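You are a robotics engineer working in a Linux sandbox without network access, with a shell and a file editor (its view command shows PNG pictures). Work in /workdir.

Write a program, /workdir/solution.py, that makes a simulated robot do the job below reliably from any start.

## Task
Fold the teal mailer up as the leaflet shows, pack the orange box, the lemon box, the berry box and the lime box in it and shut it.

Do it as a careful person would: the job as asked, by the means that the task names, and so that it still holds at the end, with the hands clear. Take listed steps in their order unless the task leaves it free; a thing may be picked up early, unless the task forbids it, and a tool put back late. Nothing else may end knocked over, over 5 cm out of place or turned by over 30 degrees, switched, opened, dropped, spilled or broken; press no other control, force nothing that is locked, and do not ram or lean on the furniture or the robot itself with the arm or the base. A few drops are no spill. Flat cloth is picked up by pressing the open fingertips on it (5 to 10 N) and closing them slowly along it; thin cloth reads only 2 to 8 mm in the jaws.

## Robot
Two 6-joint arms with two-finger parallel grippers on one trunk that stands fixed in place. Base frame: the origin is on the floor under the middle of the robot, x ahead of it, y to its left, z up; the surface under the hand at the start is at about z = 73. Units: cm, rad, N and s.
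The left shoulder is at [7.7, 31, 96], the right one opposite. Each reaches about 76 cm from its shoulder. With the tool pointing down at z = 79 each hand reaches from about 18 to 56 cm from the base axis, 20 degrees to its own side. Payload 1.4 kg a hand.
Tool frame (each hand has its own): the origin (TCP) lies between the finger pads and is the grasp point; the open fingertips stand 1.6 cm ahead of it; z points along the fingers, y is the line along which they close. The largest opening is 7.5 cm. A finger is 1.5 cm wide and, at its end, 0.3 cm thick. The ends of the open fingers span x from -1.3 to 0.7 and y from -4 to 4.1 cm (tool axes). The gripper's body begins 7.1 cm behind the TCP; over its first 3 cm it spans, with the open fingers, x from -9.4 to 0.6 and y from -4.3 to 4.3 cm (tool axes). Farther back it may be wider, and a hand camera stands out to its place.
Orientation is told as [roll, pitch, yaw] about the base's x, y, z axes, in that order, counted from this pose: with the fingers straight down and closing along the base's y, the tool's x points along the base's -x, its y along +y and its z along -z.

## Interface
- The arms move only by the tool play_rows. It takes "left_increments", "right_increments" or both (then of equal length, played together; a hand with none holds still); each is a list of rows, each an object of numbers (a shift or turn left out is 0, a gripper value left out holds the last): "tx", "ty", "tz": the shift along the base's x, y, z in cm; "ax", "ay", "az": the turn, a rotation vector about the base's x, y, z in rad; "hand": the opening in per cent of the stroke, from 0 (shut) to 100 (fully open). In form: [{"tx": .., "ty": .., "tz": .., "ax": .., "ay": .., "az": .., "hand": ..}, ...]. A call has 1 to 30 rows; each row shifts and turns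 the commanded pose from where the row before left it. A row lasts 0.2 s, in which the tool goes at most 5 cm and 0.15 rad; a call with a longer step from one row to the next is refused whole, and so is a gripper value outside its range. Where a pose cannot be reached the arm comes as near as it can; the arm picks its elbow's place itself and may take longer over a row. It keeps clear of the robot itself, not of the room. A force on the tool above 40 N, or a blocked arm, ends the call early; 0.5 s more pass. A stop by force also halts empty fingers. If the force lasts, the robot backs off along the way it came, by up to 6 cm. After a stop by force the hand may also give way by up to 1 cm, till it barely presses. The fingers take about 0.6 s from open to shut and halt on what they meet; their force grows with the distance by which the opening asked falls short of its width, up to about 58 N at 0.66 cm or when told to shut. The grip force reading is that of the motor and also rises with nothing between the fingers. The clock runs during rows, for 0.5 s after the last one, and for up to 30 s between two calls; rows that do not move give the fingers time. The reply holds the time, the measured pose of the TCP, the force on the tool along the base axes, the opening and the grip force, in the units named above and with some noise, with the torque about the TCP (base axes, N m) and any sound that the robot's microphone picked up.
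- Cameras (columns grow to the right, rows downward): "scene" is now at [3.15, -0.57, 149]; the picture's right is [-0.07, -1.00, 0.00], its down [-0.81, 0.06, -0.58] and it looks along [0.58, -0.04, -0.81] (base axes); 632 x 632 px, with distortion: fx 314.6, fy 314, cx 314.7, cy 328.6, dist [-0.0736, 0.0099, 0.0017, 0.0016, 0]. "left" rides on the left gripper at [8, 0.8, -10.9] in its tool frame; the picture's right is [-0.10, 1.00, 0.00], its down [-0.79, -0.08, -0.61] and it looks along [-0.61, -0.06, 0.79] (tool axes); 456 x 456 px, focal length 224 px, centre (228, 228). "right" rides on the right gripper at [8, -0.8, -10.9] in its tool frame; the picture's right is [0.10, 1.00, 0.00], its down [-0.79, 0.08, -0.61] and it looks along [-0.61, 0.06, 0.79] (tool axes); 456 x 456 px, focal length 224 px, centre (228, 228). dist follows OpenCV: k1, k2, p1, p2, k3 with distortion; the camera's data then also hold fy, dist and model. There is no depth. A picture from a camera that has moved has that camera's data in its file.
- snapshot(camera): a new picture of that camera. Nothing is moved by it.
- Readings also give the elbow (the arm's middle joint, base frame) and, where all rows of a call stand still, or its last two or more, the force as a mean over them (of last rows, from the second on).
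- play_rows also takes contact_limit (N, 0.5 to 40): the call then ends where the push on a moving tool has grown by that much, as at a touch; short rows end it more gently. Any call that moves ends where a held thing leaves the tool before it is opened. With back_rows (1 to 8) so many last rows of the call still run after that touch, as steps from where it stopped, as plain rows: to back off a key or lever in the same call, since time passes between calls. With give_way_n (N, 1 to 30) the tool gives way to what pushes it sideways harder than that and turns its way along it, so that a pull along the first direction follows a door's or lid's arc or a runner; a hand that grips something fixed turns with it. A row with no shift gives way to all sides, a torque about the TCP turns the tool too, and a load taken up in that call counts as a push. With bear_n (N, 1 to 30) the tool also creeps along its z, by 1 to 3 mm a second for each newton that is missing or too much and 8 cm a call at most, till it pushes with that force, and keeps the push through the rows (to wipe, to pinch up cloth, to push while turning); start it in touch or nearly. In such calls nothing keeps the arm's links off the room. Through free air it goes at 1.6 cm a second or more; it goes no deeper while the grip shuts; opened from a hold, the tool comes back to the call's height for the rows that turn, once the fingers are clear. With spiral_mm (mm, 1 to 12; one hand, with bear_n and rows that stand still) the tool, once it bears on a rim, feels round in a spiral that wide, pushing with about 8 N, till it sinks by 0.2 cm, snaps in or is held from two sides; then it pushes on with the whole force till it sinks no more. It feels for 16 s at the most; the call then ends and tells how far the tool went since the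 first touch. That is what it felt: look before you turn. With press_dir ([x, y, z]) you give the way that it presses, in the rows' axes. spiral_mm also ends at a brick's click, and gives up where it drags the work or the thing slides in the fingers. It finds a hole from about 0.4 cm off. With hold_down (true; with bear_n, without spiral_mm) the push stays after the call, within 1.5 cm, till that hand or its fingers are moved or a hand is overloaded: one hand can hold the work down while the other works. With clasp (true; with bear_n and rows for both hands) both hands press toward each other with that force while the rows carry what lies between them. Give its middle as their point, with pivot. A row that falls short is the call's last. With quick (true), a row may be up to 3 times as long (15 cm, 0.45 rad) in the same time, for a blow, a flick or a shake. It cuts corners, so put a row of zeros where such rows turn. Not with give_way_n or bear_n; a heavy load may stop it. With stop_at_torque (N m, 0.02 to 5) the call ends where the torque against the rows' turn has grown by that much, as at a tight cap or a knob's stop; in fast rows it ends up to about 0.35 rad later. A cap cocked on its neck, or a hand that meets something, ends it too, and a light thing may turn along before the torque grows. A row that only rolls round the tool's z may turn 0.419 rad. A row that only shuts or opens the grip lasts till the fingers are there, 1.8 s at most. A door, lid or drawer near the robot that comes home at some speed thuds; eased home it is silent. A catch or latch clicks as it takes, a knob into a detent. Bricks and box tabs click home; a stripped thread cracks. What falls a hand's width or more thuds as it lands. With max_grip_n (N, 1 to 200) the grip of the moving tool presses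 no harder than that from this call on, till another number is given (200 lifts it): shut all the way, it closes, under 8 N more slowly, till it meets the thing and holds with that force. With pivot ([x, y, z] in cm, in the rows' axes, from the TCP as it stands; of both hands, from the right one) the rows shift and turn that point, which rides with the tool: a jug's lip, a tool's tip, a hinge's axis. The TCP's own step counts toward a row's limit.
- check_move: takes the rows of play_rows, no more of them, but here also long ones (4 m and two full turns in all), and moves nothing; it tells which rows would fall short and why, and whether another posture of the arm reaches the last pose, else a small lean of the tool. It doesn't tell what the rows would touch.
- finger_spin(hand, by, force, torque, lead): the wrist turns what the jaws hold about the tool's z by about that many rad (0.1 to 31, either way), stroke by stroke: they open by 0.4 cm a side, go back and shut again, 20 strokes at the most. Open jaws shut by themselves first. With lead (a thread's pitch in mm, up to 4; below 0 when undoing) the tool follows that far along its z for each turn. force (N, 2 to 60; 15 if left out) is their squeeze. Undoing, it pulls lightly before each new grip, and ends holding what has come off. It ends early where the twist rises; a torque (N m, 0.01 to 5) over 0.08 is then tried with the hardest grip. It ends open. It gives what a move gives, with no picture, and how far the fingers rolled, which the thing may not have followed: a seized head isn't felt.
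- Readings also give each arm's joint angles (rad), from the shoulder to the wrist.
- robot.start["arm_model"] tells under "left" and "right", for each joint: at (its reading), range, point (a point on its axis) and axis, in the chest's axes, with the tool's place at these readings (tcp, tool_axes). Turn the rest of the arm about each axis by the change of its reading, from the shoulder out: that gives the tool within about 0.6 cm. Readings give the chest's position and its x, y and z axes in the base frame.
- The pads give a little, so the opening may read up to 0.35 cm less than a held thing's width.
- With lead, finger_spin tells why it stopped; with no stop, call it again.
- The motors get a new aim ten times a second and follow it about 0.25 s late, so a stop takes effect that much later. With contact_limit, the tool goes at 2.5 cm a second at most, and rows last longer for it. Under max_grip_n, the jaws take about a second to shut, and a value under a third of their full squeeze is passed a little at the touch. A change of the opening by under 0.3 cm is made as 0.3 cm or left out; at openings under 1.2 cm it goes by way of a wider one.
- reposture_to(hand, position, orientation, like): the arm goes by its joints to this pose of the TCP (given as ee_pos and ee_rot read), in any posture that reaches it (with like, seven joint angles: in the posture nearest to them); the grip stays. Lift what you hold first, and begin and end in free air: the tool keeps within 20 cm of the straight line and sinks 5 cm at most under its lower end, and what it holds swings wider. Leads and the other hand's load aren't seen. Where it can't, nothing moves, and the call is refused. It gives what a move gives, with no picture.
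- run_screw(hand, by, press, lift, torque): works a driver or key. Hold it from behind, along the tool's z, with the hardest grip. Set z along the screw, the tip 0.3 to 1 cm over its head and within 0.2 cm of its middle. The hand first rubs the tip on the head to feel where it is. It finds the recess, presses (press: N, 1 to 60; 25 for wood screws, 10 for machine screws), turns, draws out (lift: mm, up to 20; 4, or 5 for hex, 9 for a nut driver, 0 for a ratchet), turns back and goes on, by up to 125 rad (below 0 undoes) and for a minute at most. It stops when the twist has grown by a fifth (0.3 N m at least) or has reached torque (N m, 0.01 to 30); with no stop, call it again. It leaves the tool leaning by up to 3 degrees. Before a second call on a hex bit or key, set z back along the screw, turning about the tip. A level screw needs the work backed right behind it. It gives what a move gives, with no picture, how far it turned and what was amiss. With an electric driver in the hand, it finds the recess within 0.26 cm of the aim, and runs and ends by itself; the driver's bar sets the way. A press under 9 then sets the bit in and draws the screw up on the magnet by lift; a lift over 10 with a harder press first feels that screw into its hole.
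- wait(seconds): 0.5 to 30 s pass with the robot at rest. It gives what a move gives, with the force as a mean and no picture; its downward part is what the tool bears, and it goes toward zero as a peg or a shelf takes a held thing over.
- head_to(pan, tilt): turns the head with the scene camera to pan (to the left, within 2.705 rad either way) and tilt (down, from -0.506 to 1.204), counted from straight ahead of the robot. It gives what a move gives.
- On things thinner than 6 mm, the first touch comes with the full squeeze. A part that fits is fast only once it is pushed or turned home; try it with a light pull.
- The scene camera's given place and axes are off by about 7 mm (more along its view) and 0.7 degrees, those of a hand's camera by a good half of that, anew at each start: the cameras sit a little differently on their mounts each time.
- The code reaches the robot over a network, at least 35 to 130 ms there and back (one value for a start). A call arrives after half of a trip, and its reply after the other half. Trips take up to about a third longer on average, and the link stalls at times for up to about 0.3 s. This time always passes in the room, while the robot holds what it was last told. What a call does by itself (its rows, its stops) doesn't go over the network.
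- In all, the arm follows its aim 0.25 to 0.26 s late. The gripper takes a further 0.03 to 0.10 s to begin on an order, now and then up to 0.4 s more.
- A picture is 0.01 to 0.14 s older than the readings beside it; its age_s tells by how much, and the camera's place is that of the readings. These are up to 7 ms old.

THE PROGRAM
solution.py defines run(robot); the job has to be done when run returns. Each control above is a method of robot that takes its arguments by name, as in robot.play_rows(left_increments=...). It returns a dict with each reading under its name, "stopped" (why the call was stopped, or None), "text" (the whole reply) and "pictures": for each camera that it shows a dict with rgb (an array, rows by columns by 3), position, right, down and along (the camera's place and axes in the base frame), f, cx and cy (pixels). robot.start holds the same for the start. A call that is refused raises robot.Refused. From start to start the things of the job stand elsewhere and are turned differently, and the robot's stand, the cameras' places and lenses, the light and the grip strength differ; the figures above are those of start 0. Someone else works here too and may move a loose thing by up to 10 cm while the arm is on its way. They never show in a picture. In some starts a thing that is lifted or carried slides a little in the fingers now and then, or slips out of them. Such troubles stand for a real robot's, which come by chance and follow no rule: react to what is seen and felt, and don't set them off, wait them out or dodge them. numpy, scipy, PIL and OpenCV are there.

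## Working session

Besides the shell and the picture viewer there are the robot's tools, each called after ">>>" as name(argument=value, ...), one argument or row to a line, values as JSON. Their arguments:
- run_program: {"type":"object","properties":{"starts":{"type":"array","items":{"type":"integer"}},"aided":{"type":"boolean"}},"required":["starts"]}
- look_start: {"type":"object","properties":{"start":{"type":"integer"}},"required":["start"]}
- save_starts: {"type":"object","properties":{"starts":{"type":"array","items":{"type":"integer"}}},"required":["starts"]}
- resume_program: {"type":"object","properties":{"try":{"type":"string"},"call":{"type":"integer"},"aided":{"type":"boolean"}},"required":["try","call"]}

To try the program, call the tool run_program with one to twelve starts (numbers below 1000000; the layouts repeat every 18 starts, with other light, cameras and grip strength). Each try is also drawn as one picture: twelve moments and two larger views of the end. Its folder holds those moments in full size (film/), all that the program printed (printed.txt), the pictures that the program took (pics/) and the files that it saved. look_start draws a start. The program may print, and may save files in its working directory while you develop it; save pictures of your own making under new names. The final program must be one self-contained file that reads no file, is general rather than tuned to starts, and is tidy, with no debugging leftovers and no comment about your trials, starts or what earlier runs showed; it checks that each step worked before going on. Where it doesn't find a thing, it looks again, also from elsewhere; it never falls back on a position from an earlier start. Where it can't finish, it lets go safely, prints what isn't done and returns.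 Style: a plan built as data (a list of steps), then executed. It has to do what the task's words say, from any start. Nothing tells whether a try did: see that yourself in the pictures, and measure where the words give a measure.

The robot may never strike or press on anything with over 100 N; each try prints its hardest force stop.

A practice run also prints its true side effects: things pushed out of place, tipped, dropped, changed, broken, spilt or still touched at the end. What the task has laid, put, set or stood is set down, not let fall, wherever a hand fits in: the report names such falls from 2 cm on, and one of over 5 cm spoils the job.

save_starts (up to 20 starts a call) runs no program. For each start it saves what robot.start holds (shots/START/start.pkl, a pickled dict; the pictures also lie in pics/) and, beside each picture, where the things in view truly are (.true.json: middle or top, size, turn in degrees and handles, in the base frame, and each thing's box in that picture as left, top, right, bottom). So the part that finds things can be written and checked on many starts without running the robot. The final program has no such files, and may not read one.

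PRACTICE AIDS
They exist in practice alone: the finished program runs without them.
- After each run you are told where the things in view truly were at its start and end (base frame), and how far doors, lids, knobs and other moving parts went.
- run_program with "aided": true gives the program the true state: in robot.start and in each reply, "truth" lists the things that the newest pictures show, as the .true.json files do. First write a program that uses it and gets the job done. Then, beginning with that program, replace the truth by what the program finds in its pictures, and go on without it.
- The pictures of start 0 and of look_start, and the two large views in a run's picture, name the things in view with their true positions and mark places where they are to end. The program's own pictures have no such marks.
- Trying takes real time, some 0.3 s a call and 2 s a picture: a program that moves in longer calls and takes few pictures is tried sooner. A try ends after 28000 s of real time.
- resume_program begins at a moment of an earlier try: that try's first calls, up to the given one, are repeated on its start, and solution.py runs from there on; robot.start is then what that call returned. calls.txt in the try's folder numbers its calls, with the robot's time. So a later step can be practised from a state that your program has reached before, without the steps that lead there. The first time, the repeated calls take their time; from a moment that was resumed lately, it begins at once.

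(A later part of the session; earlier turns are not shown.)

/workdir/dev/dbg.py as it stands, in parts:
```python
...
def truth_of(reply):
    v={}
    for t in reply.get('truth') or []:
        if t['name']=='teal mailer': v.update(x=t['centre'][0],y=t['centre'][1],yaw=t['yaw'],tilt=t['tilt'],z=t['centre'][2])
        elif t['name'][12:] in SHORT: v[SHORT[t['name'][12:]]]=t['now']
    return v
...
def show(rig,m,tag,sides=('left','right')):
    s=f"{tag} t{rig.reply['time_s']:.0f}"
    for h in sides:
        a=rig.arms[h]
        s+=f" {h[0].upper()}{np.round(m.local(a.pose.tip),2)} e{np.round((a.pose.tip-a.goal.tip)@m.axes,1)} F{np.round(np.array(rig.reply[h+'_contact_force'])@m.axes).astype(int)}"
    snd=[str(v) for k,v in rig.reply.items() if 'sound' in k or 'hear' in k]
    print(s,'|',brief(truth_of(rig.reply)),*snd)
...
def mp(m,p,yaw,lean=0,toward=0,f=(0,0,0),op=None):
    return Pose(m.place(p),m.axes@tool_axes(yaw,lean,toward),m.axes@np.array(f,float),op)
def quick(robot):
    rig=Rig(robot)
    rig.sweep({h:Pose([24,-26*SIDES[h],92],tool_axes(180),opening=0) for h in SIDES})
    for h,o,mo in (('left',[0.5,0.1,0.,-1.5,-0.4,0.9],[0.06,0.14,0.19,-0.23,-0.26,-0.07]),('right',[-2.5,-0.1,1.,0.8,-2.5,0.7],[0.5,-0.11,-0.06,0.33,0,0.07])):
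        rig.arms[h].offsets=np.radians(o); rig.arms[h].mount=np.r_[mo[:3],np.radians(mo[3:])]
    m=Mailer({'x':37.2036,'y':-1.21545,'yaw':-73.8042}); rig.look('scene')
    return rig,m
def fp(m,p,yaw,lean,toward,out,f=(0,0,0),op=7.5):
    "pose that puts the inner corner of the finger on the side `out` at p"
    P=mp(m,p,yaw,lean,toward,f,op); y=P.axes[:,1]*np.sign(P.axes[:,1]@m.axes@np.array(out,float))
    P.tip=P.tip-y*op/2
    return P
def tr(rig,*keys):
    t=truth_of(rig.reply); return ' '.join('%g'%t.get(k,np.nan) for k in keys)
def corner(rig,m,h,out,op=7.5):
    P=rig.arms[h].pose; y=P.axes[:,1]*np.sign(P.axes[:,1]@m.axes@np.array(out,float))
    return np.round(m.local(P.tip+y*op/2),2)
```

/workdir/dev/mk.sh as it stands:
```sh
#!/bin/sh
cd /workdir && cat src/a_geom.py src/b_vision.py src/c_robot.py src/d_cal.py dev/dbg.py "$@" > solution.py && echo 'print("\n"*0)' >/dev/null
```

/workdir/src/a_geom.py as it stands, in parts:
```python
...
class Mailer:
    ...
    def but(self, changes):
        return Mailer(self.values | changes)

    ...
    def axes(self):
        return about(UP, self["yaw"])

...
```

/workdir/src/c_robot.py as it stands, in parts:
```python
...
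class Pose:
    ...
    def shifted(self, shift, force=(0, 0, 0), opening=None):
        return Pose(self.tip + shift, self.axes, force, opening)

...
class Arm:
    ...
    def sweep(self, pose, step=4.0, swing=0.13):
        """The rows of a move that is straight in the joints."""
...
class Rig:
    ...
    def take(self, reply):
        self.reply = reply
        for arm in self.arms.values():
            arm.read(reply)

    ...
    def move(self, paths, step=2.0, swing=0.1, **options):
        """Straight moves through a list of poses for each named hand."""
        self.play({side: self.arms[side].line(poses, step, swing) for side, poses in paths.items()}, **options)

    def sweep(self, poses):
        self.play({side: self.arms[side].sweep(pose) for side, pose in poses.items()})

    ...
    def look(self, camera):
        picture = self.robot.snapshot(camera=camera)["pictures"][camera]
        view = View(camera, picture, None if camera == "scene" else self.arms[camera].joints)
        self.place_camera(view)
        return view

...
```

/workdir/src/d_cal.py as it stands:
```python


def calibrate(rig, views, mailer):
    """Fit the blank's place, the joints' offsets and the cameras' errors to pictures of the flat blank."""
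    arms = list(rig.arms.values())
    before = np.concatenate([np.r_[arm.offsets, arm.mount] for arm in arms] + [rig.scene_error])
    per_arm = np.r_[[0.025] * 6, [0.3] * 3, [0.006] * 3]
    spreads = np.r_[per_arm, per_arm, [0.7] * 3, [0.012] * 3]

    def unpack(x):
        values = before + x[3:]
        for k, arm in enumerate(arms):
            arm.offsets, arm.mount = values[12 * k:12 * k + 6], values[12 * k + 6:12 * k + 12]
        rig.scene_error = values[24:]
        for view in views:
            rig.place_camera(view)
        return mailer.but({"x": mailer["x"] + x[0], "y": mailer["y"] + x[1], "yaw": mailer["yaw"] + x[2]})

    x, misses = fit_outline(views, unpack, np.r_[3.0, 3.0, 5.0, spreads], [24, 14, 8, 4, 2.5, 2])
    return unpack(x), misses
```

>>> run_program(
  starts=[0],
  aided=true,
)

```text
start 0: the program ran to its end; ended at 51 s after 34 calls; force stops 0; side effects: sampler is still touched; picture: runs/007_start0/film.png
truly, at the start (base frame, cm): teal mailer middle [37.1, -0.8, 73.1], turned -73.0 degrees; orange box middle [58.7, 29.6, 73.9], turned -70.0 degrees; teal mailer inside top [37.4, -0.7, 73.2], turned -73.0 degrees; lemon box middle [55.3, -36.3, 73.9], turned -177.0 degrees; berry box middle [52.1, 15.4, 74.1], turned 45.0 degrees; lime box middle [53.8, -25.6, 73.9], turned -147.0 degrees; teal mailer right front ear middle [33.1, -12.6, 73.1], turned to -0.0 degrees (shut 90.0, open 0.0); teal mailer right inner wall middle [41.8, -16.3, 73.1], turned to -0.0 degrees (shut 90.0, open 0.0); teal mailer right wall top middle [41.1, -13.7, 73.1], turned to -0.0 degrees (shut 90.0, open 0.0); teal mailer right outer wall middle [40.2, -11.1, 73.1], turned to -0.0 degrees (shut 90.0, open 0.0);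 teal mailer right back ear middle [47.0, -8.3, 73.1], turned to 0.0 degrees (shut 90.0, open 0.0); teal mailer front wall middle [30.0, -2.9, 73.1], turned to -0.0 degrees (shut 90.0, open 0.0); teal mailer back wall middle [44.1, 1.4, 73.1], turned to -0.0 degrees (shut 90.0, open 0.0); mill crank middle [44.0, 50.3, 76.1], turned -90.0 degrees; teal mailer right lid wing middle [54.0, -5.3, 73.1], turned to 0.0 degrees (shut 90.0, open 0.0); ring burr middle [38.5, 58.5, 74.3], turned -120.0 degrees
truly, at the end (base frame, cm): teal mailer middle [37.4, -0.9, 73.1], turned -71.0 degrees; orange box middle [58.7, 29.6, 73.9], turned -70.0 degrees; teal mailer inside top [37.7, -0.8, 73.2], turned -71.0 degrees; lemon box middle [55.3, -36.3, 73.9], turned -177.0 degrees; berry box middle [52.0, 15.7, 74.1], turned 44.0 degrees; lime box middle [53.8, -25.6, 73.9], turned -147.0 degrees; teal mailer left outer wall middle [33.9, 9.3, 73.1], turned to 0.0 degrees (shut 90.0, open 0.0); teal mailer left wall top middle [33.0, 11.9, 73.1], turned to -0.0 degrees (shut 90.0, open 0.0); teal mailer left back ear middle [41.0, 11.0, 73.1], turned to 0.1 degrees (shut 90.0, open 0.0); teal mailer front wall middle [30.4, -3.3, 73.1], turned to 1.1 degrees (shut 90.0, open 0.0); teal mailer left inner wall middle [32.2, 14.4, 73.1], turned to -0.0 degrees (shut 90.0, open 0.0); teal mailer left front ear middle [27.3, 6.4, 73.1], turned to 0.0 degrees (shut 90.0, open 0.0); teal mailer back wall middle [44.4, 1.5, 73.1], turned to 0.0 degrees (shut 90.0, open 0.0); teal mailer right front ear middle [33.7, -12.8, 73.1], turned to -0.0 degrees (shut 90.0, open 0.0); teal mailer right outer wall middle [40.8, -11.1, 73.1], turned to -0.0 degrees (shut 90.0, open 0.0); teal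 mailer left lid wing middle [48.4, 12.6, 73.1], turned to 0.0 degrees (shut 90.0, open 0.0)
truly, parts that move: teal mailer right front ear turns from 90 (shut) to 0 (open) degrees: -0 at the start, -0 to -0 on the way, -0 at the end; teal mailer right inner wall turns from 90 (shut) to 0 (open) degrees: -0 at the start, -0 to -0 on the way, -0 at the end; teal mailer right wall top turns from 90 (shut) to 0 (open) degrees: -0 at the start, -0 to -0 on the way, -0 at the end; teal mailer right outer wall turns from 90 (shut) to 0 (open) degrees: -0 at the start, -0 to -0 on the way, -0 at the end; teal mailer right back ear turns from 90 (shut) to 0 (open) degrees: 0 at the start, 0 to 0 on the way, 0 at the end; teal mailer front wall turns from 90 (shut) to 0 (open) degrees: -0 at the start, -0 to 3.1 on the way, 1.1 at the end; teal mailer back wall turns from 90 (shut) to 0 (open) degrees: -0 at the start, -0 to -0 on the way, 0 at the end; teal mailer right lid wing turns from 90 (shut) to 0 (open) degrees: 0 at the start, 0 to 0 on the way, 0 at the end
hold t6 L[-6.76  1.33 -0.11] e[-0.8 -0.7 -0.2] F[-3 -1 16] | x=37.1 yaw=-73 z=73.1
above [  4.04 -11.26   0.72] [ 1. -0.  2.] 37.1 -0.8 0
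down [  3.88 -10.65  -0.05] [-0. -2.  6.] 37.1 -0.8 0
push [ 3.89 -9.58  0.02] [ 1. -4.  2.] 37.2 -0.8 -0
arc4 [ 3.99 -9.54  0.35] [-2.  0. -1.] 37.3 -0.8 3.1
arc8 [ 3.22 -7.31  1.26] [-1.  3. -0.] 37.3 -0.8 1.1
arc14 [ 3.31 -7.5   1.63] [-1.  3. -2.] 37.3 -0.8 1.1
arc20 [ 3.39 -7.57  2.13] [-1.  0. -0.] 37.3 -0.8 1.1
arc28 [ 3.55 -7.67  2.68] [-1.  1.  0.] 37.3 -0.8 1.1
arc36 [ 3.62 -7.69  3.17] [-1.  2.  0.] 37.3 -0.8 1.1
arc45 [ 3.75 -7.74  3.49] [-2.  3. -2.] 37.3 -0.9 1.1
push [ 3.83 -7.65  3.34] [ 2. -3.  1.] 37.3 -0.9 1.1
push [ 3.95 -6.81  3.26] [ 1. -2.  0.] 37.3 -0.9 1.1
push [ 3.98 -5.71  3.52] [ 1. -2.  1.] 37.3 -0.9 1.1
push [ 3.86 -4.64  3.76] [ 1. -3.  1.] 37.3 -0.9 1.1
back [ 4.01 -8.79  3.75] [-1.  2. -1.] 37.3 -0.9 1.1
push [ 4.25 -4.07  3.09] [ 1. -2.  1.] 37.3 -0.9 1.1
back [ 3.78 -8.61  3.96] [ 2. -0. -0.] 37.3 -0.9 1.1
push [ 4.13 -2.99  3.17] [-1. -0.  1.] 37.3 -0.9 1.1
back [ 3.82 -8.67  3.93] [ 1. -1. -0.] 37.3 -0.9 1.1
push [ 4.1  -1.89  3.31] [-1.  0.  2.] 37.3 -0.9 1.1
back [ 3.89 -8.67  3.86] [ 1. -0. -2.] 37.3 -0.9 1.1
wait [ 3.78 -8.55  4.02] [ 0.  0. -1.] 37.4 -0.9 1.1
```

```bash
cd /workdir && cat > dev/e5.py <<'EOF'
def run(robot):
    rig,m=quick(robot); t0=truth_of(rig.take(robot.wait(seconds=0.5)) or rig.reply); m0=m
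    def now():
        t=truth_of(rig.reply); return m0.but({k:m0[k]+t[k]-t0[k] for k in('x','y','yaw')})
    H=lambda z,f=0:mp(m,[-4.5,0,z],180,0,0,f=(0,0,-f),op=7.5)
    rig.sweep({'left':H(8)})
    rig.move({'left':[H(1)]}); rig.move({'left':[H(0,1)]},step=0.5); rig.move({'left':[H(0.1,10),H(0.1,20)]}); show(rig,m,'hold',['left'])
    o=(0,-1,0); first=True
    for name,yaw,lean,op,F,pre in (('flank',0,0,0,3,1),('flank',0,0,0,7,1),('flank',0,15,0,5,1),('pad',0,3,7.5,7,1),('pad',0,3,7.5,2,1),('xcorner',50,0,0,5,1),('flank',0,30,0,5,1),('xface',75,0,0,5,1)):
        m=now()
        R=lambda v,z,f=(0,0,0):fp(m,[6.5,v,z],yaw,lean,90,o,f,op)
        def mv(tag,*P,**k):
            rig.move({'right':list(P)},**k); c=corner(rig,now(),'right',o,op); print(tag,'%.2f %.2f'%(c[1],c[2]),tr(rig,'front'),end='; ')
        print('\n',name,lean,F,end=': ')
        if first: rig.sweep({'right':R(-11,8)}); first=False
        try:
            rig.move({'right':[R(-11.5,4),R(-11.5,1)]})
            mv('down',R(-11.2,0,(0,0,-pre)),step=0.5)
            mv('push',R(-10,0,(0,1.5,-pre)),R(-10,0,(0,F,-pre)),R(-10,0,(0,F,-pre)),step=0.3)
            def arc(a,r=5.1):
                c,s=np.cos(np.radians(a)),np.sin(np.radians(a))
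                return R(-4.89-r*c,r*s,(0,F*c,-F*s))
            for a in (3,6,10,15,22,30,40):
                mv('',arc(a),step=0.5)
                if corner(rig,now(),'right',o,op)[1]>-4.89-5.1*np.cos(np.radians(a))+1.0: break
            P=rig.arms['right'].pose
            mv('rel',P.shifted([0,0,0]),P.shifted(m.axes@[0,-2,5]))
            if truth_of(rig.reply)['front']>5:
                rig.look('scene')
                rig.move({'right':[mp(m,[6.5,-6,6],0,op=0),mp(m,[6.5,-6.5,1],0),mp(m,[6.5,-8,0.1],0,f=(0,0,-3))]},step=1); rig.move({'right':[mp(m,[6.5,-8,4],0)]}); print('flat',tr(rig,'front'),end='')
        except Trouble as e: print(e)
    print(tr(rig,'x','y','yaw'))
    rig.look('scene')
EOF
dev/mk.sh dev/e5.py
```

```text
(no output)
```

>>> run_program(
  starts=[0],
  aided=true,
)

```text
start 0: the program crashed; ended at 13 s after 8 calls; force stops 0; side effects: sampler is still touched; picture: runs/008_start0/film.png
truly, at the start (base frame, cm): teal mailer middle [37.1, -0.8, 73.1], turned -73.0 degrees; orange box middle [58.7, 29.6, 73.9], turned -70.0 degrees; teal mailer inside top [37.4, -0.7, 73.2], turned -73.0 degrees; lemon box middle [55.3, -36.3, 73.9], turned -177.0 degrees; berry box middle [52.1, 15.4, 74.1], turned 45.0 degrees; lime box middle [53.8, -25.6, 73.9], turned -147.0 degrees; teal mailer right front ear middle [33.1, -12.6, 73.1], turned to -0.0 degrees (shut 90.0, open 0.0); teal mailer right inner wall middle [41.8, -16.3, 73.1], turned to -0.0 degrees (shut 90.0, open 0.0); teal mailer right wall top middle [41.1, -13.7, 73.1], turned to -0.0 degrees (shut 90.0, open 0.0); teal mailer right outer wall middle [40.2, -11.1, 73.1], turned to -0.0 degrees (shut 90.0, open 0.0); teal mailer right back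 ear middle [47.0, -8.3, 73.1], turned to 0.0 degrees (shut 90.0, open 0.0); teal mailer front wall middle [30.0, -2.9, 73.1], turned to -0.0 degrees (shut 90.0, open 0.0); teal mailer back wall middle [44.1, 1.4, 73.1], turned to -0.0 degrees (shut 90.0, open 0.0); mill crank middle [44.0, 50.3, 76.1], turned -90.0 degrees; teal mailer right lid wing middle [54.0, -5.3, 73.1], turned to 0.0 degrees (shut 90.0, open 0.0); ring burr middle [38.5, 58.5, 74.3], turned -120.0 degrees
truly, at the end (base frame, cm): teal mailer middle [37.1, -0.8, 73.1], turned -73.0 degrees; orange box middle [58.7, 29.6, 73.9], turned -70.0 degrees; teal mailer inside top [37.5, -0.7, 73.2], turned -73.0 degrees; berry box middle [52.1, 15.4, 74.1], turned 45.0 degrees; teal mailer left outer wall middle [33.9, 9.5, 73.1], turned to 0.1 degrees (shut 90.0, open 0.0); teal mailer front wall middle [30.0, -2.9, 73.1], turned to 0.1 degrees (shut 90.0, open 0.0); teal mailer back wall middle [44.2, 1.4, 73.1], turned to 0.1 degrees (shut 90.0, open 0.0); teal mailer left wall top middle [33.1, 12.2, 73.1], turned to -0.0 degrees (shut 90.0, open 0.0); teal mailer left front ear middle [27.2, 6.8, 73.1], turned to 0.1 degrees (shut 90.0, open 0.0); teal mailer left back ear middle [41.0, 11.0, 73.1], turned to 0.1 degrees (shut 90.0, open 0.0); teal mailer left inner wall middle [32.3, 14.7, 73.1], turned to -0.0 degrees (shut 90.0, open 0.0); teal mailer right front ear middle [33.2, -12.6, 73.1], turned to 0.0 degrees (shut 90.0, open 0.0); teal mailer right outer wall middle [40.3, -11.1, 73.1], turned to 0.0 degrees (shut 90.0, open 0.0); teal mailer lid middle [51.1, 3.6, 73.1], turned to -0.1 degrees (shut 90.0, open 0.0); teal mailer left lid wing middle [48.5, 12.5, 73.1], turned to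 0.0 degrees (shut 90.0, open 0.0); teal mailer right back ear middle [47.0, -8.3, 73.1], turned to 0.0 degrees (shut 90.0, open 0.0)
truly, parts that move: teal mailer right front ear turns from 90 (shut) to 0 (open) degrees: -0 at the start, -0 to -0 on the way, 0 at the end; teal mailer right inner wall turns from 90 (shut) to 0 (open) degrees: -0 at the start, -0 to -0 on the way, -0 at the end; teal mailer right wall top turns from 90 (shut) to 0 (open) degrees: -0 at the start, -0 to -0 on the way, -0 at the end; teal mailer right outer wall turns from 90 (shut) to 0 (open) degrees: -0 at the start, -0 to -0 on the way, 0 at the end; teal mailer right back ear turns from 90 (shut) to 0 (open) degrees: 0 at the start, 0 to 0 on the way, 0 at the end; teal mailer front wall turns from 90 (shut) to 0 (open) degrees: -0 at the start, -0 to 0.1 on the way, 0.1 at the end; teal mailer back wall turns from 90 (shut) to 0 (open) degrees: -0 at the start, -0 to 0.1 on the way, 0.1 at the end; teal mailer right lid wing turns from 90 (shut) to 0 (open) degrees: 0 at the start, 0 to 0 on the way, 0 at the end
hold t9 L[-4.59 -0.34 -0.1 ] e[-0.1 -0.3 -0.2] F[-3  0 24] | x=37.1 yaw=-73 z=73.1

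 flank 0 3: Traceback (most recent call last):
  File "<frozen runpy>", line 203, in _run_module_as_main
  File "<frozen runpy>", line 88, in _run_code
  File "solution.py", line 615, in run
    if first: rig.sweep({'right':R(-11,8)}); first=False
              ~~~~~~~~~^^^^^^^^^^^^^^^^^^^^
  File "solution.py", line 483, in sweep
    self.play({side: self.arms[side].sweep(pose) for side, pose in poses.items()})
    ~~~~~~~~~^^^^^^^^^^^^^^^^^^^^^^^^^^^^^^^^^^^^^^^^^^^^^^^^^^^^^^^^^^^^^^^^^^^^^
  File "solution.py", line 476, in play
    raise Trouble(f"a move was cut short: {reply['stopped'] or 'out of reach'}")
<run_path>.Trouble: a move was cut short: out of reach
```

```bash
cd /workdir && ls -R src dev | head -50 && cat src/a_geom.py src/c_robot.py
```

```text
dev:
an2.py
cal0.py
dbg.py
dims.py
e1.py
e2.py
e3.py
e4.py
e5.py
fit0.py
lib0.py
mk.sh
t_find.py
util.py

src:
a_geom.py
b_vision.py
c_robot.py
d_cal.py
import cv2
import numpy as np
from scipy.ndimage import map_coordinates
from scipy.optimize import least_squares
from scipy.spatial.transform import Rotation

SIDES = {"left": -1, "right": 1}        # sign of each hand's side along the mailer's length
TABLE_Z = 73.0
UP = np.array([0.0, 0.0, 1.0])


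class Trouble(Exception):
    """A step could not be done."""


# ---------------------------------------------------------------- geometry

def turn(vector):
    return cv2.Rodrigues(np.asarray(vector, float))[0]


def turn_vector(matrix):
    return Rotation.from_matrix(matrix).as_rotvec()


def about(axis, degrees):
    return turn(np.asarray(axis, float) * np.radians(degrees))


def unit(vector):
    vector = np.asarray(vector, float)
    return vector / np.linalg.norm(vector, axis=-1, keepdims=True)


def wrap(degrees, period=360.0):
    return (degrees + period / 2) % period - period / 2


FINGERS_DOWN = np.diag([-1.0, 1.0, -1.0])


def read_rotation(angles):
    return Rotation.from_euler("xyz", angles).as_matrix() @ FINGERS_DOWN


# ---------------------------------------------------------------- the mailer
# Flat coordinates (cm): u along the floor's length, v toward the lid, w out of the inner face.

CARD = 0.16
WALL = 5.0              # height of the walls
HALF_V = 4.89           # creases of the front and back wall
EAR_U = 8.05            # creases of the ears
SIDE_U = 8.28           # creases of the outer side walls
LID_U = 7.46            # creases of the lid's wings
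LID = 9.58              # depth of the lid


def _panels():
    """name: (parent, point on the crease, crease axis, outline), parents first."""
    def both(half):
        return half + [(-u, v) for u, v in reversed(half)]

    notch = [(1.1 * np.cos(a), -9.9 + 1.05 * np.sin(a)) for a in np.radians([70, 35, 0])]
    panels = {
        "floor": (None, (0, 0), (1, 0), both([(SIDE_U, -HALF_V), (SIDE_U, HALF_V)])),
        "front": ("floor", (0, -HALF_V), (-1, 0), both(notch + [(EAR_U, -9.9), (EAR_U, -HALF_V)])),
        "back": ("floor", (0, HALF_V), (1, 0), both([(EAR_U, HALF_V), (EAR_U, 9.89)])),
        "lid": ("back", (0, 9.89), (1, 0), both([(LID_U, 9.89), (LID_U, 19.47)])),
        "tuck": ("lid", (0, 19.47), (1, 0),
                 both([(7.0, 19.47), (7.0, 22.0), (6.75, 22.95), (6.0, 23.7), (5.0, 23.95)])),
    }
    ear = [(EAR_U, 5.08), (12.15, 5.08), (12.5, 5.45), (12.5, 8.05), (10.2, 9.6), (EAR_U, 9.72)]
    right = {
        "front ear": ("front", EAR_U, [(u, -v) for u, v in reversed(ear)]),
        "back ear": ("back", EAR_U, ear),
        "outer": ("floor", SIDE_U, [(SIDE_U, -4.9), (13.29, -4.9), (13.29, 4.9), (SIDE_U, 4.9)]),
        "rim": ("{} outer", 13.29, [(13.29, -4.65), (13.76, -4.65), (13.76, 4.65), (13.29, 4.65)]),
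        "inner": ("{} rim", 13.76, [(13.76, -4.62), (18.58, -4.32), (18.58, 4.32), (13.76, 4.62)]),
        "wing": ("lid", LID_U, [(LID_U, 10.0), (8.7, 10.5), (9.7, 11.3), (10.7, 12.5),
                                (11.58, 14.1), (11.58, 17.6), (LID_U, 19.0)]),
    }
    for side, s in SIDES.items():
        for name, (parent, crease, outline) in right.items():
            outline = [(s * u, v) for u, v in outline][::s]
            panels[f"{side} {name}"] = (parent.format(side), (s * crease, 0), (0, -s), outline)
    return {name: (parent, np.r_[point, 0.0], np.r_[axis, 0.0], np.c_[outline, np.zeros(len(outline))])
            for name, (parent, point, axis, outline) in panels.items()}


PANELS = _panels()


class Mailer:
    """Where the mailer lies (x, y, yaw) and how far each crease is folded, all angles in degrees."""

    def __init__(self, values):
        self.values = {name: 0.0 for name in PANELS if name != "floor"} | values

    def __getitem__(self, key):
        return self.values[key]

    def but(self, changes):
        return Mailer(self.values | changes)

    @property
    def axes(self):
        return about(UP, self["yaw"])

    @property
    def origin(self):
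        return np.array([self["x"], self["y"], TABLE_Z])

    def place(self, point):
        """From the mailer's axes (u, v, height over the table) to the base frame."""
        return np.asarray(point, float) @ self.axes.T + self.origin

    def local(self, point):
        return (np.asarray(point, float) - self.origin) @ self.axes

    def frames(self):
        """For each panel, the rotation and shift that take its flat coordinates to the base frame."""
        frames = {"floor": (self.axes, self.origin + UP * CARD / 2)}
        for name, (parent, point, axis, _) in PANELS.items():
            if parent:
                rot, shift = frames[parent]
                fold = about(axis, self[name])
                frames[name] = (rot @ fold, shift + rot @ (point - fold @ point))
        return frames

    def outlines(self):
        return {name: PANELS[name][3] @ rot.T + shift for name, (rot, shift) in self.frames().items()}


# ---------------------------------------------------------------- arm kinematics

JOINTS = [0, 1, 3, 4, 5, 6]


class Chain:
    """The six joints of one arm."""

    def __init__(self, start, side):
        model = start["arm_model"][side]
        chest = np.array(start["chest position"], float)
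        self.zero = np.array(model["at"])[JOINTS]
        self.limits = np.array(model["range"])[JOINTS]
        self.points = np.array(model["point"])[JOINTS] + chest
        self.axes = unit(np.array(model["axis"])[JOINTS])
        self.tcp = np.array(model["tcp"]) + chest
        self.tool = Rotation.from_matrix(np.array(model["tool_axes"]).T).as_matrix()

    def links(self, q):
        """The TCP, the tool's axes, and a point and the direction of each joint's axis."""
        rot, shift, points, axes = np.eye(3), np.zeros(3), [], []
        for point, axis, angle in zip(self.points, self.axes, q - self.zero):
            points.append(rot @ point + shift)
            axes.append(rot @ axis)
            step = turn(axis * angle)
            shift = shift + rot @ (point - step @ point)
            rot = rot @ step
        return rot @ self.tcp + shift, rot @ self.tool, np.array(points), np.array(axes)

    def pose(self, q):
        return self.links(q)[:2]

    def solve(self, position, rotation, q, lever=20.0):
        """Joint angles near q for a pose, and by how much (cm) they miss it."""
        for _ in range(60):
            tcp, tool, points, axes = self.links(q)
            miss = np.r_[position - tcp, lever * cv2.Rodrigues(rotation @ tool.T)[0].ravel()]
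            if np.linalg.norm(miss) < 0.005:
                break
            jac = np.vstack([np.cross(axes, tcp - points).T, lever * axes.T])
            step = np.linalg.solve(jac.T @ jac + 0.5 * np.eye(6), jac.T @ miss)
            q = q + step * min(1.0, 0.4 / np.abs(step).max())
        return q, np.linalg.norm(miss)


# ---------------------------------------------------------------- the arms

TIP = np.array([0.0, 0.0, 1.6])                 # end of the shut fingers, tool frame
STROKE = 7.5
STIFFNESS = np.array([80.0, 70.0, 80.0, 10.0, 10.0, 10.0])              # N m / rad
FRICTION = np.array([0.004, 0.014, 0.0125, 0.009, 0.007, 0.0065])       # rad that a joint trails by
SAG = np.array([0.0, -0.005, 0.003, 0.003, 0.0, 0.0])
MIDDLE = np.array([0.6, 0.6, 1.6, 0.9, 1.57, 0.0])                      # a posture to start searches from


class Pose:
    """Where the fingertip is to be, the tool's axes, and the force (N) it is to press with there."""

    def __init__(self, tip, axes, force=(0, 0, 0), opening=None):
        self.tip, self.axes = np.array(tip, float), axes
        self.force, self.opening = np.array(force, float), opening

    def shifted(self, shift, force=(0, 0, 0), opening=None):
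        return Pose(self.tip + shift, self.axes, force, opening)

    def toward(self, other, share):
        axes = turn(share * turn_vector(other.axes @ self.axes.T)) @ self.axes
        return Pose(self.tip + share * (other.tip - self.tip), axes,
                    self.force + share * (other.force - self.force), other.opening)


class Arm:
    """One arm: its calibration, its readings and what it was last told."""

    def __init__(self, start, side):
        self.side, self.chain = side, Chain(start, side)
        self.offsets, self.mount = np.zeros(6), np.zeros(6)
        self.read(start)
        self.forget_aim()

    def read(self, reply):
        self.joints = np.array(reply[f"{self.side}_joint angles"], float)[JOINTS]
        self.opening = reply[f"{self.side}_opening"]
        self.told = (np.array(reply[f"{self.side}_ee_pos"], float), read_rotation(reply[f"{self.side}_ee_rot"]))

    def forget_aim(self):
        """Take the arm's present place for its aim, as the robot does after a stop."""
        self.aim = self.told
        self.wanted, self.lead, self.trim = self.joints.copy(), np.zeros(6), np.zeros(6)
        self.force = np.zeros(3)

    def pose_at(self, joints):
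        tcp, axes = self.chain.pose(joints + self.offsets)
        return Pose(tcp + axes @ TIP, axes)

    @property
    def pose(self):
        return self.pose_at(self.joints)

    @property
    def goal(self):
        return self.pose_at(self.wanted).shifted(0, self.force)

    def solve(self, pose, near=None, margin=0.03):
        """The joint readings for a pose, or None where it is out of reach."""
        seed = MIDDLE if near is None else near + self.offsets
        q, miss = self.chain.solve(pose.tip - pose.axes @ TIP, pose.axes, seed)
        q = q - self.offsets
        low, high = self.chain.limits.T
        inside = (q > low + margin).all() and (q < high - margin).all() and q[2] > 0.35 + margin
        return q if miss < 0.05 and inside else None

    def tip_jacobian(self, joints):
        tcp, tool, points, axes = self.chain.links(joints + self.offsets)
        return np.cross(axes, tcp + tool @ TIP - points).T

    def line(self, poses, step, swing):
        """(joints, force, opening) for each row of straight moves through the poses."""
        rows, last, joints = [], self.goal, self.wanted
        for pose in poses:
            angle = np.linalg.norm(turn_vector(pose.axes @ last.axes.T))
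            count = max(1, int(np.ceil(max(np.linalg.norm(pose.tip - last.tip) / step, angle / swing))))
            for k in range(1, count + 1):
                between = last.toward(pose, k / count)
                joints = self.solve(between, joints, margin=0.0)
                if joints is None:
                    raise Trouble(f"the {self.side} hand cannot reach {between.tip.round(1)}")
                rows.append((joints, between.force, between.opening))
            last = pose
        return rows

    def sweep(self, pose, step=4.0, swing=0.13):
        """The rows of a move that is straight in the joints."""
        joints = self.solve(pose, margin=0.0)
        if joints is None:
            raise Trouble(f"the {self.side} hand cannot reach {pose.tip.round(1)}")
        way = [self.pose_at(self.wanted + k / 8 * (joints - self.wanted)) for k in range(9)]
        length = max(np.linalg.norm(b.tip - a.tip) for a, b in zip(way, way[1:])) * 8
        angle = max(np.linalg.norm(turn_vector(b.axes @ a.axes.T)) for a, b in zip(way, way[1:])) * 8
        count = max(1, int(np.ceil(max(length / step, angle / swing))))
        return [(self.wanted + k / count * (joints - self.wanted), np.zeros(3), pose.opening)
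                for k in range(1, count + 1)]

    def advance(self, joints, force):
        """Move the aim so that the joints come to these angles against friction and a force; gives the step."""
        self.lead = np.clip(self.lead + 3 * (joints - self.wanted), -FRICTION, FRICTION)
        self.wanted, self.force = joints, force
        bend = self.tip_jacobian(joints).T @ force / 100 / STIFFNESS
        low, high = self.chain.limits.T
        aim = self.chain.pose(np.clip(joints + self.lead + self.trim + bend - SAG, low + 0.01, high - 0.01))
        step = np.r_[aim[0] - self.aim[0], turn_vector(aim[1] @ self.aim[1].T)]
        self.aim = aim
        return step


class Rig:
    """The robot: moves the calibrated arms and takes pictures."""

    def __init__(self, robot):
        self.robot = robot
        self.arms = {side: Arm(robot.start, side) for side in SIDES}
        self.scene_error = np.zeros(6)
        self.reply = robot.start

    def take(self, reply):
        self.reply = reply
        for arm in self.arms.values():
            arm.read(reply)

    def play(self, tracks, **options):
        """Play rows of (joints, force, opening), for one arm or for both at once."""
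        count = max(len(rows) for rows in tracks.values())
        played = {side: [] for side in tracks}
        for k in range(count):
            rows = {side: rows[min(k, len(rows) - 1)] for side, rows in tracks.items()}
            steps = {side: self.arms[side].advance(*row[:2]) for side, row in rows.items()}
            parts = 1 + int(max(max(np.linalg.norm(s[:3]) / 4.9, np.linalg.norm(s[3:]) / 0.148) for s in steps.values()))
            for side, step in steps.items():
                row = dict(zip(("tx", "ty", "tz", "ax", "ay", "az"), map(float, step / parts)))
                if rows[side][2] is not None:
                    row["hand"] = float(np.clip(100 * rows[side][2] / STROKE, 0, 100))
                played[side] += [row] * parts
        for first in range(0, max(map(len, played.values())), 30):
            reply = self.robot.play_rows(
                **{f"{side}_increments": rows[first:first + 30] for side, rows in played.items()}, **options)
            self.take(reply)
            if reply["stopped"] or "out of reach" in reply["text"]:
                for side in tracks:
                    self.arms[side].forget_aim()
                raise Trouble(f"a move was cut short: {reply['stopped'] or 'out of reach'}")

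    def move(self, paths, step=2.0, swing=0.1, **options):
        """Straight moves through a list of poses for each named hand."""
        self.play({side: self.arms[side].line(poses, step, swing) for side, poses in paths.items()}, **options)

    def sweep(self, poses):
        self.play({side: self.arms[side].sweep(pose) for side, pose in poses.items()})

    def settle(self, *sides, within=0.12, tries=3):
        """Take out what the free hands still miss their goals by."""
        for _ in range(tries):
            arms = [self.arms[side] for side in sides]
            arms = [arm for arm in arms if np.linalg.norm(arm.pose.tip - arm.goal.tip) > within]
            if not arms:
                return
            for arm in arms:
                miss = arm.wanted - arm.joints
                moving = np.abs(miss) > 0.0015
                arm.trim = np.where(moving, arm.trim + miss * 0.8, arm.trim)
                arm.lead = np.where(moving & (miss * arm.lead < 0), 0.6 * FRICTION * np.sign(miss), arm.lead)
            self.play({arm.side: [(arm.wanted, arm.force, None)] for arm in arms})

    def look(self, camera):
        picture = self.robot.snapshot(camera=camera)["pictures"][camera]
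        view = View(camera, picture, None if camera == "scene" else self.arms[camera].joints)
        self.place_camera(view)
        return view

    def place_camera(self, view):
        """Put a view's camera where the calibration has it."""
        position, axes = view.told
        if view.camera == "scene":
            view.position, view.axes = position + self.scene_error[:3], turn(self.scene_error[3:]) @ axes
            return
        arm = self.arms[view.camera]
        told_tcp, told_tool = arm.chain.pose(view.joints)
        tcp, tool = arm.chain.pose(view.joints + arm.offsets)
        view.position = tcp + tool @ (told_tool.T @ (position - told_tcp) + arm.mount[:3])
        view.axes = tool @ turn(arm.mount[3:]) @ told_tool.T @ axes


def tool_axes(yaw, lean=0.0, toward=0.0):
    """Fingers down with the camera on the side `yaw`, then leaned so that they point by `lean` to the side `toward`."""
    side = about(UP, toward) @ [1.0, 0.0, 0.0]
    return about(np.cross(side, UP), lean) @ about(UP, yaw + 180) @ FINGERS_DOWN
```

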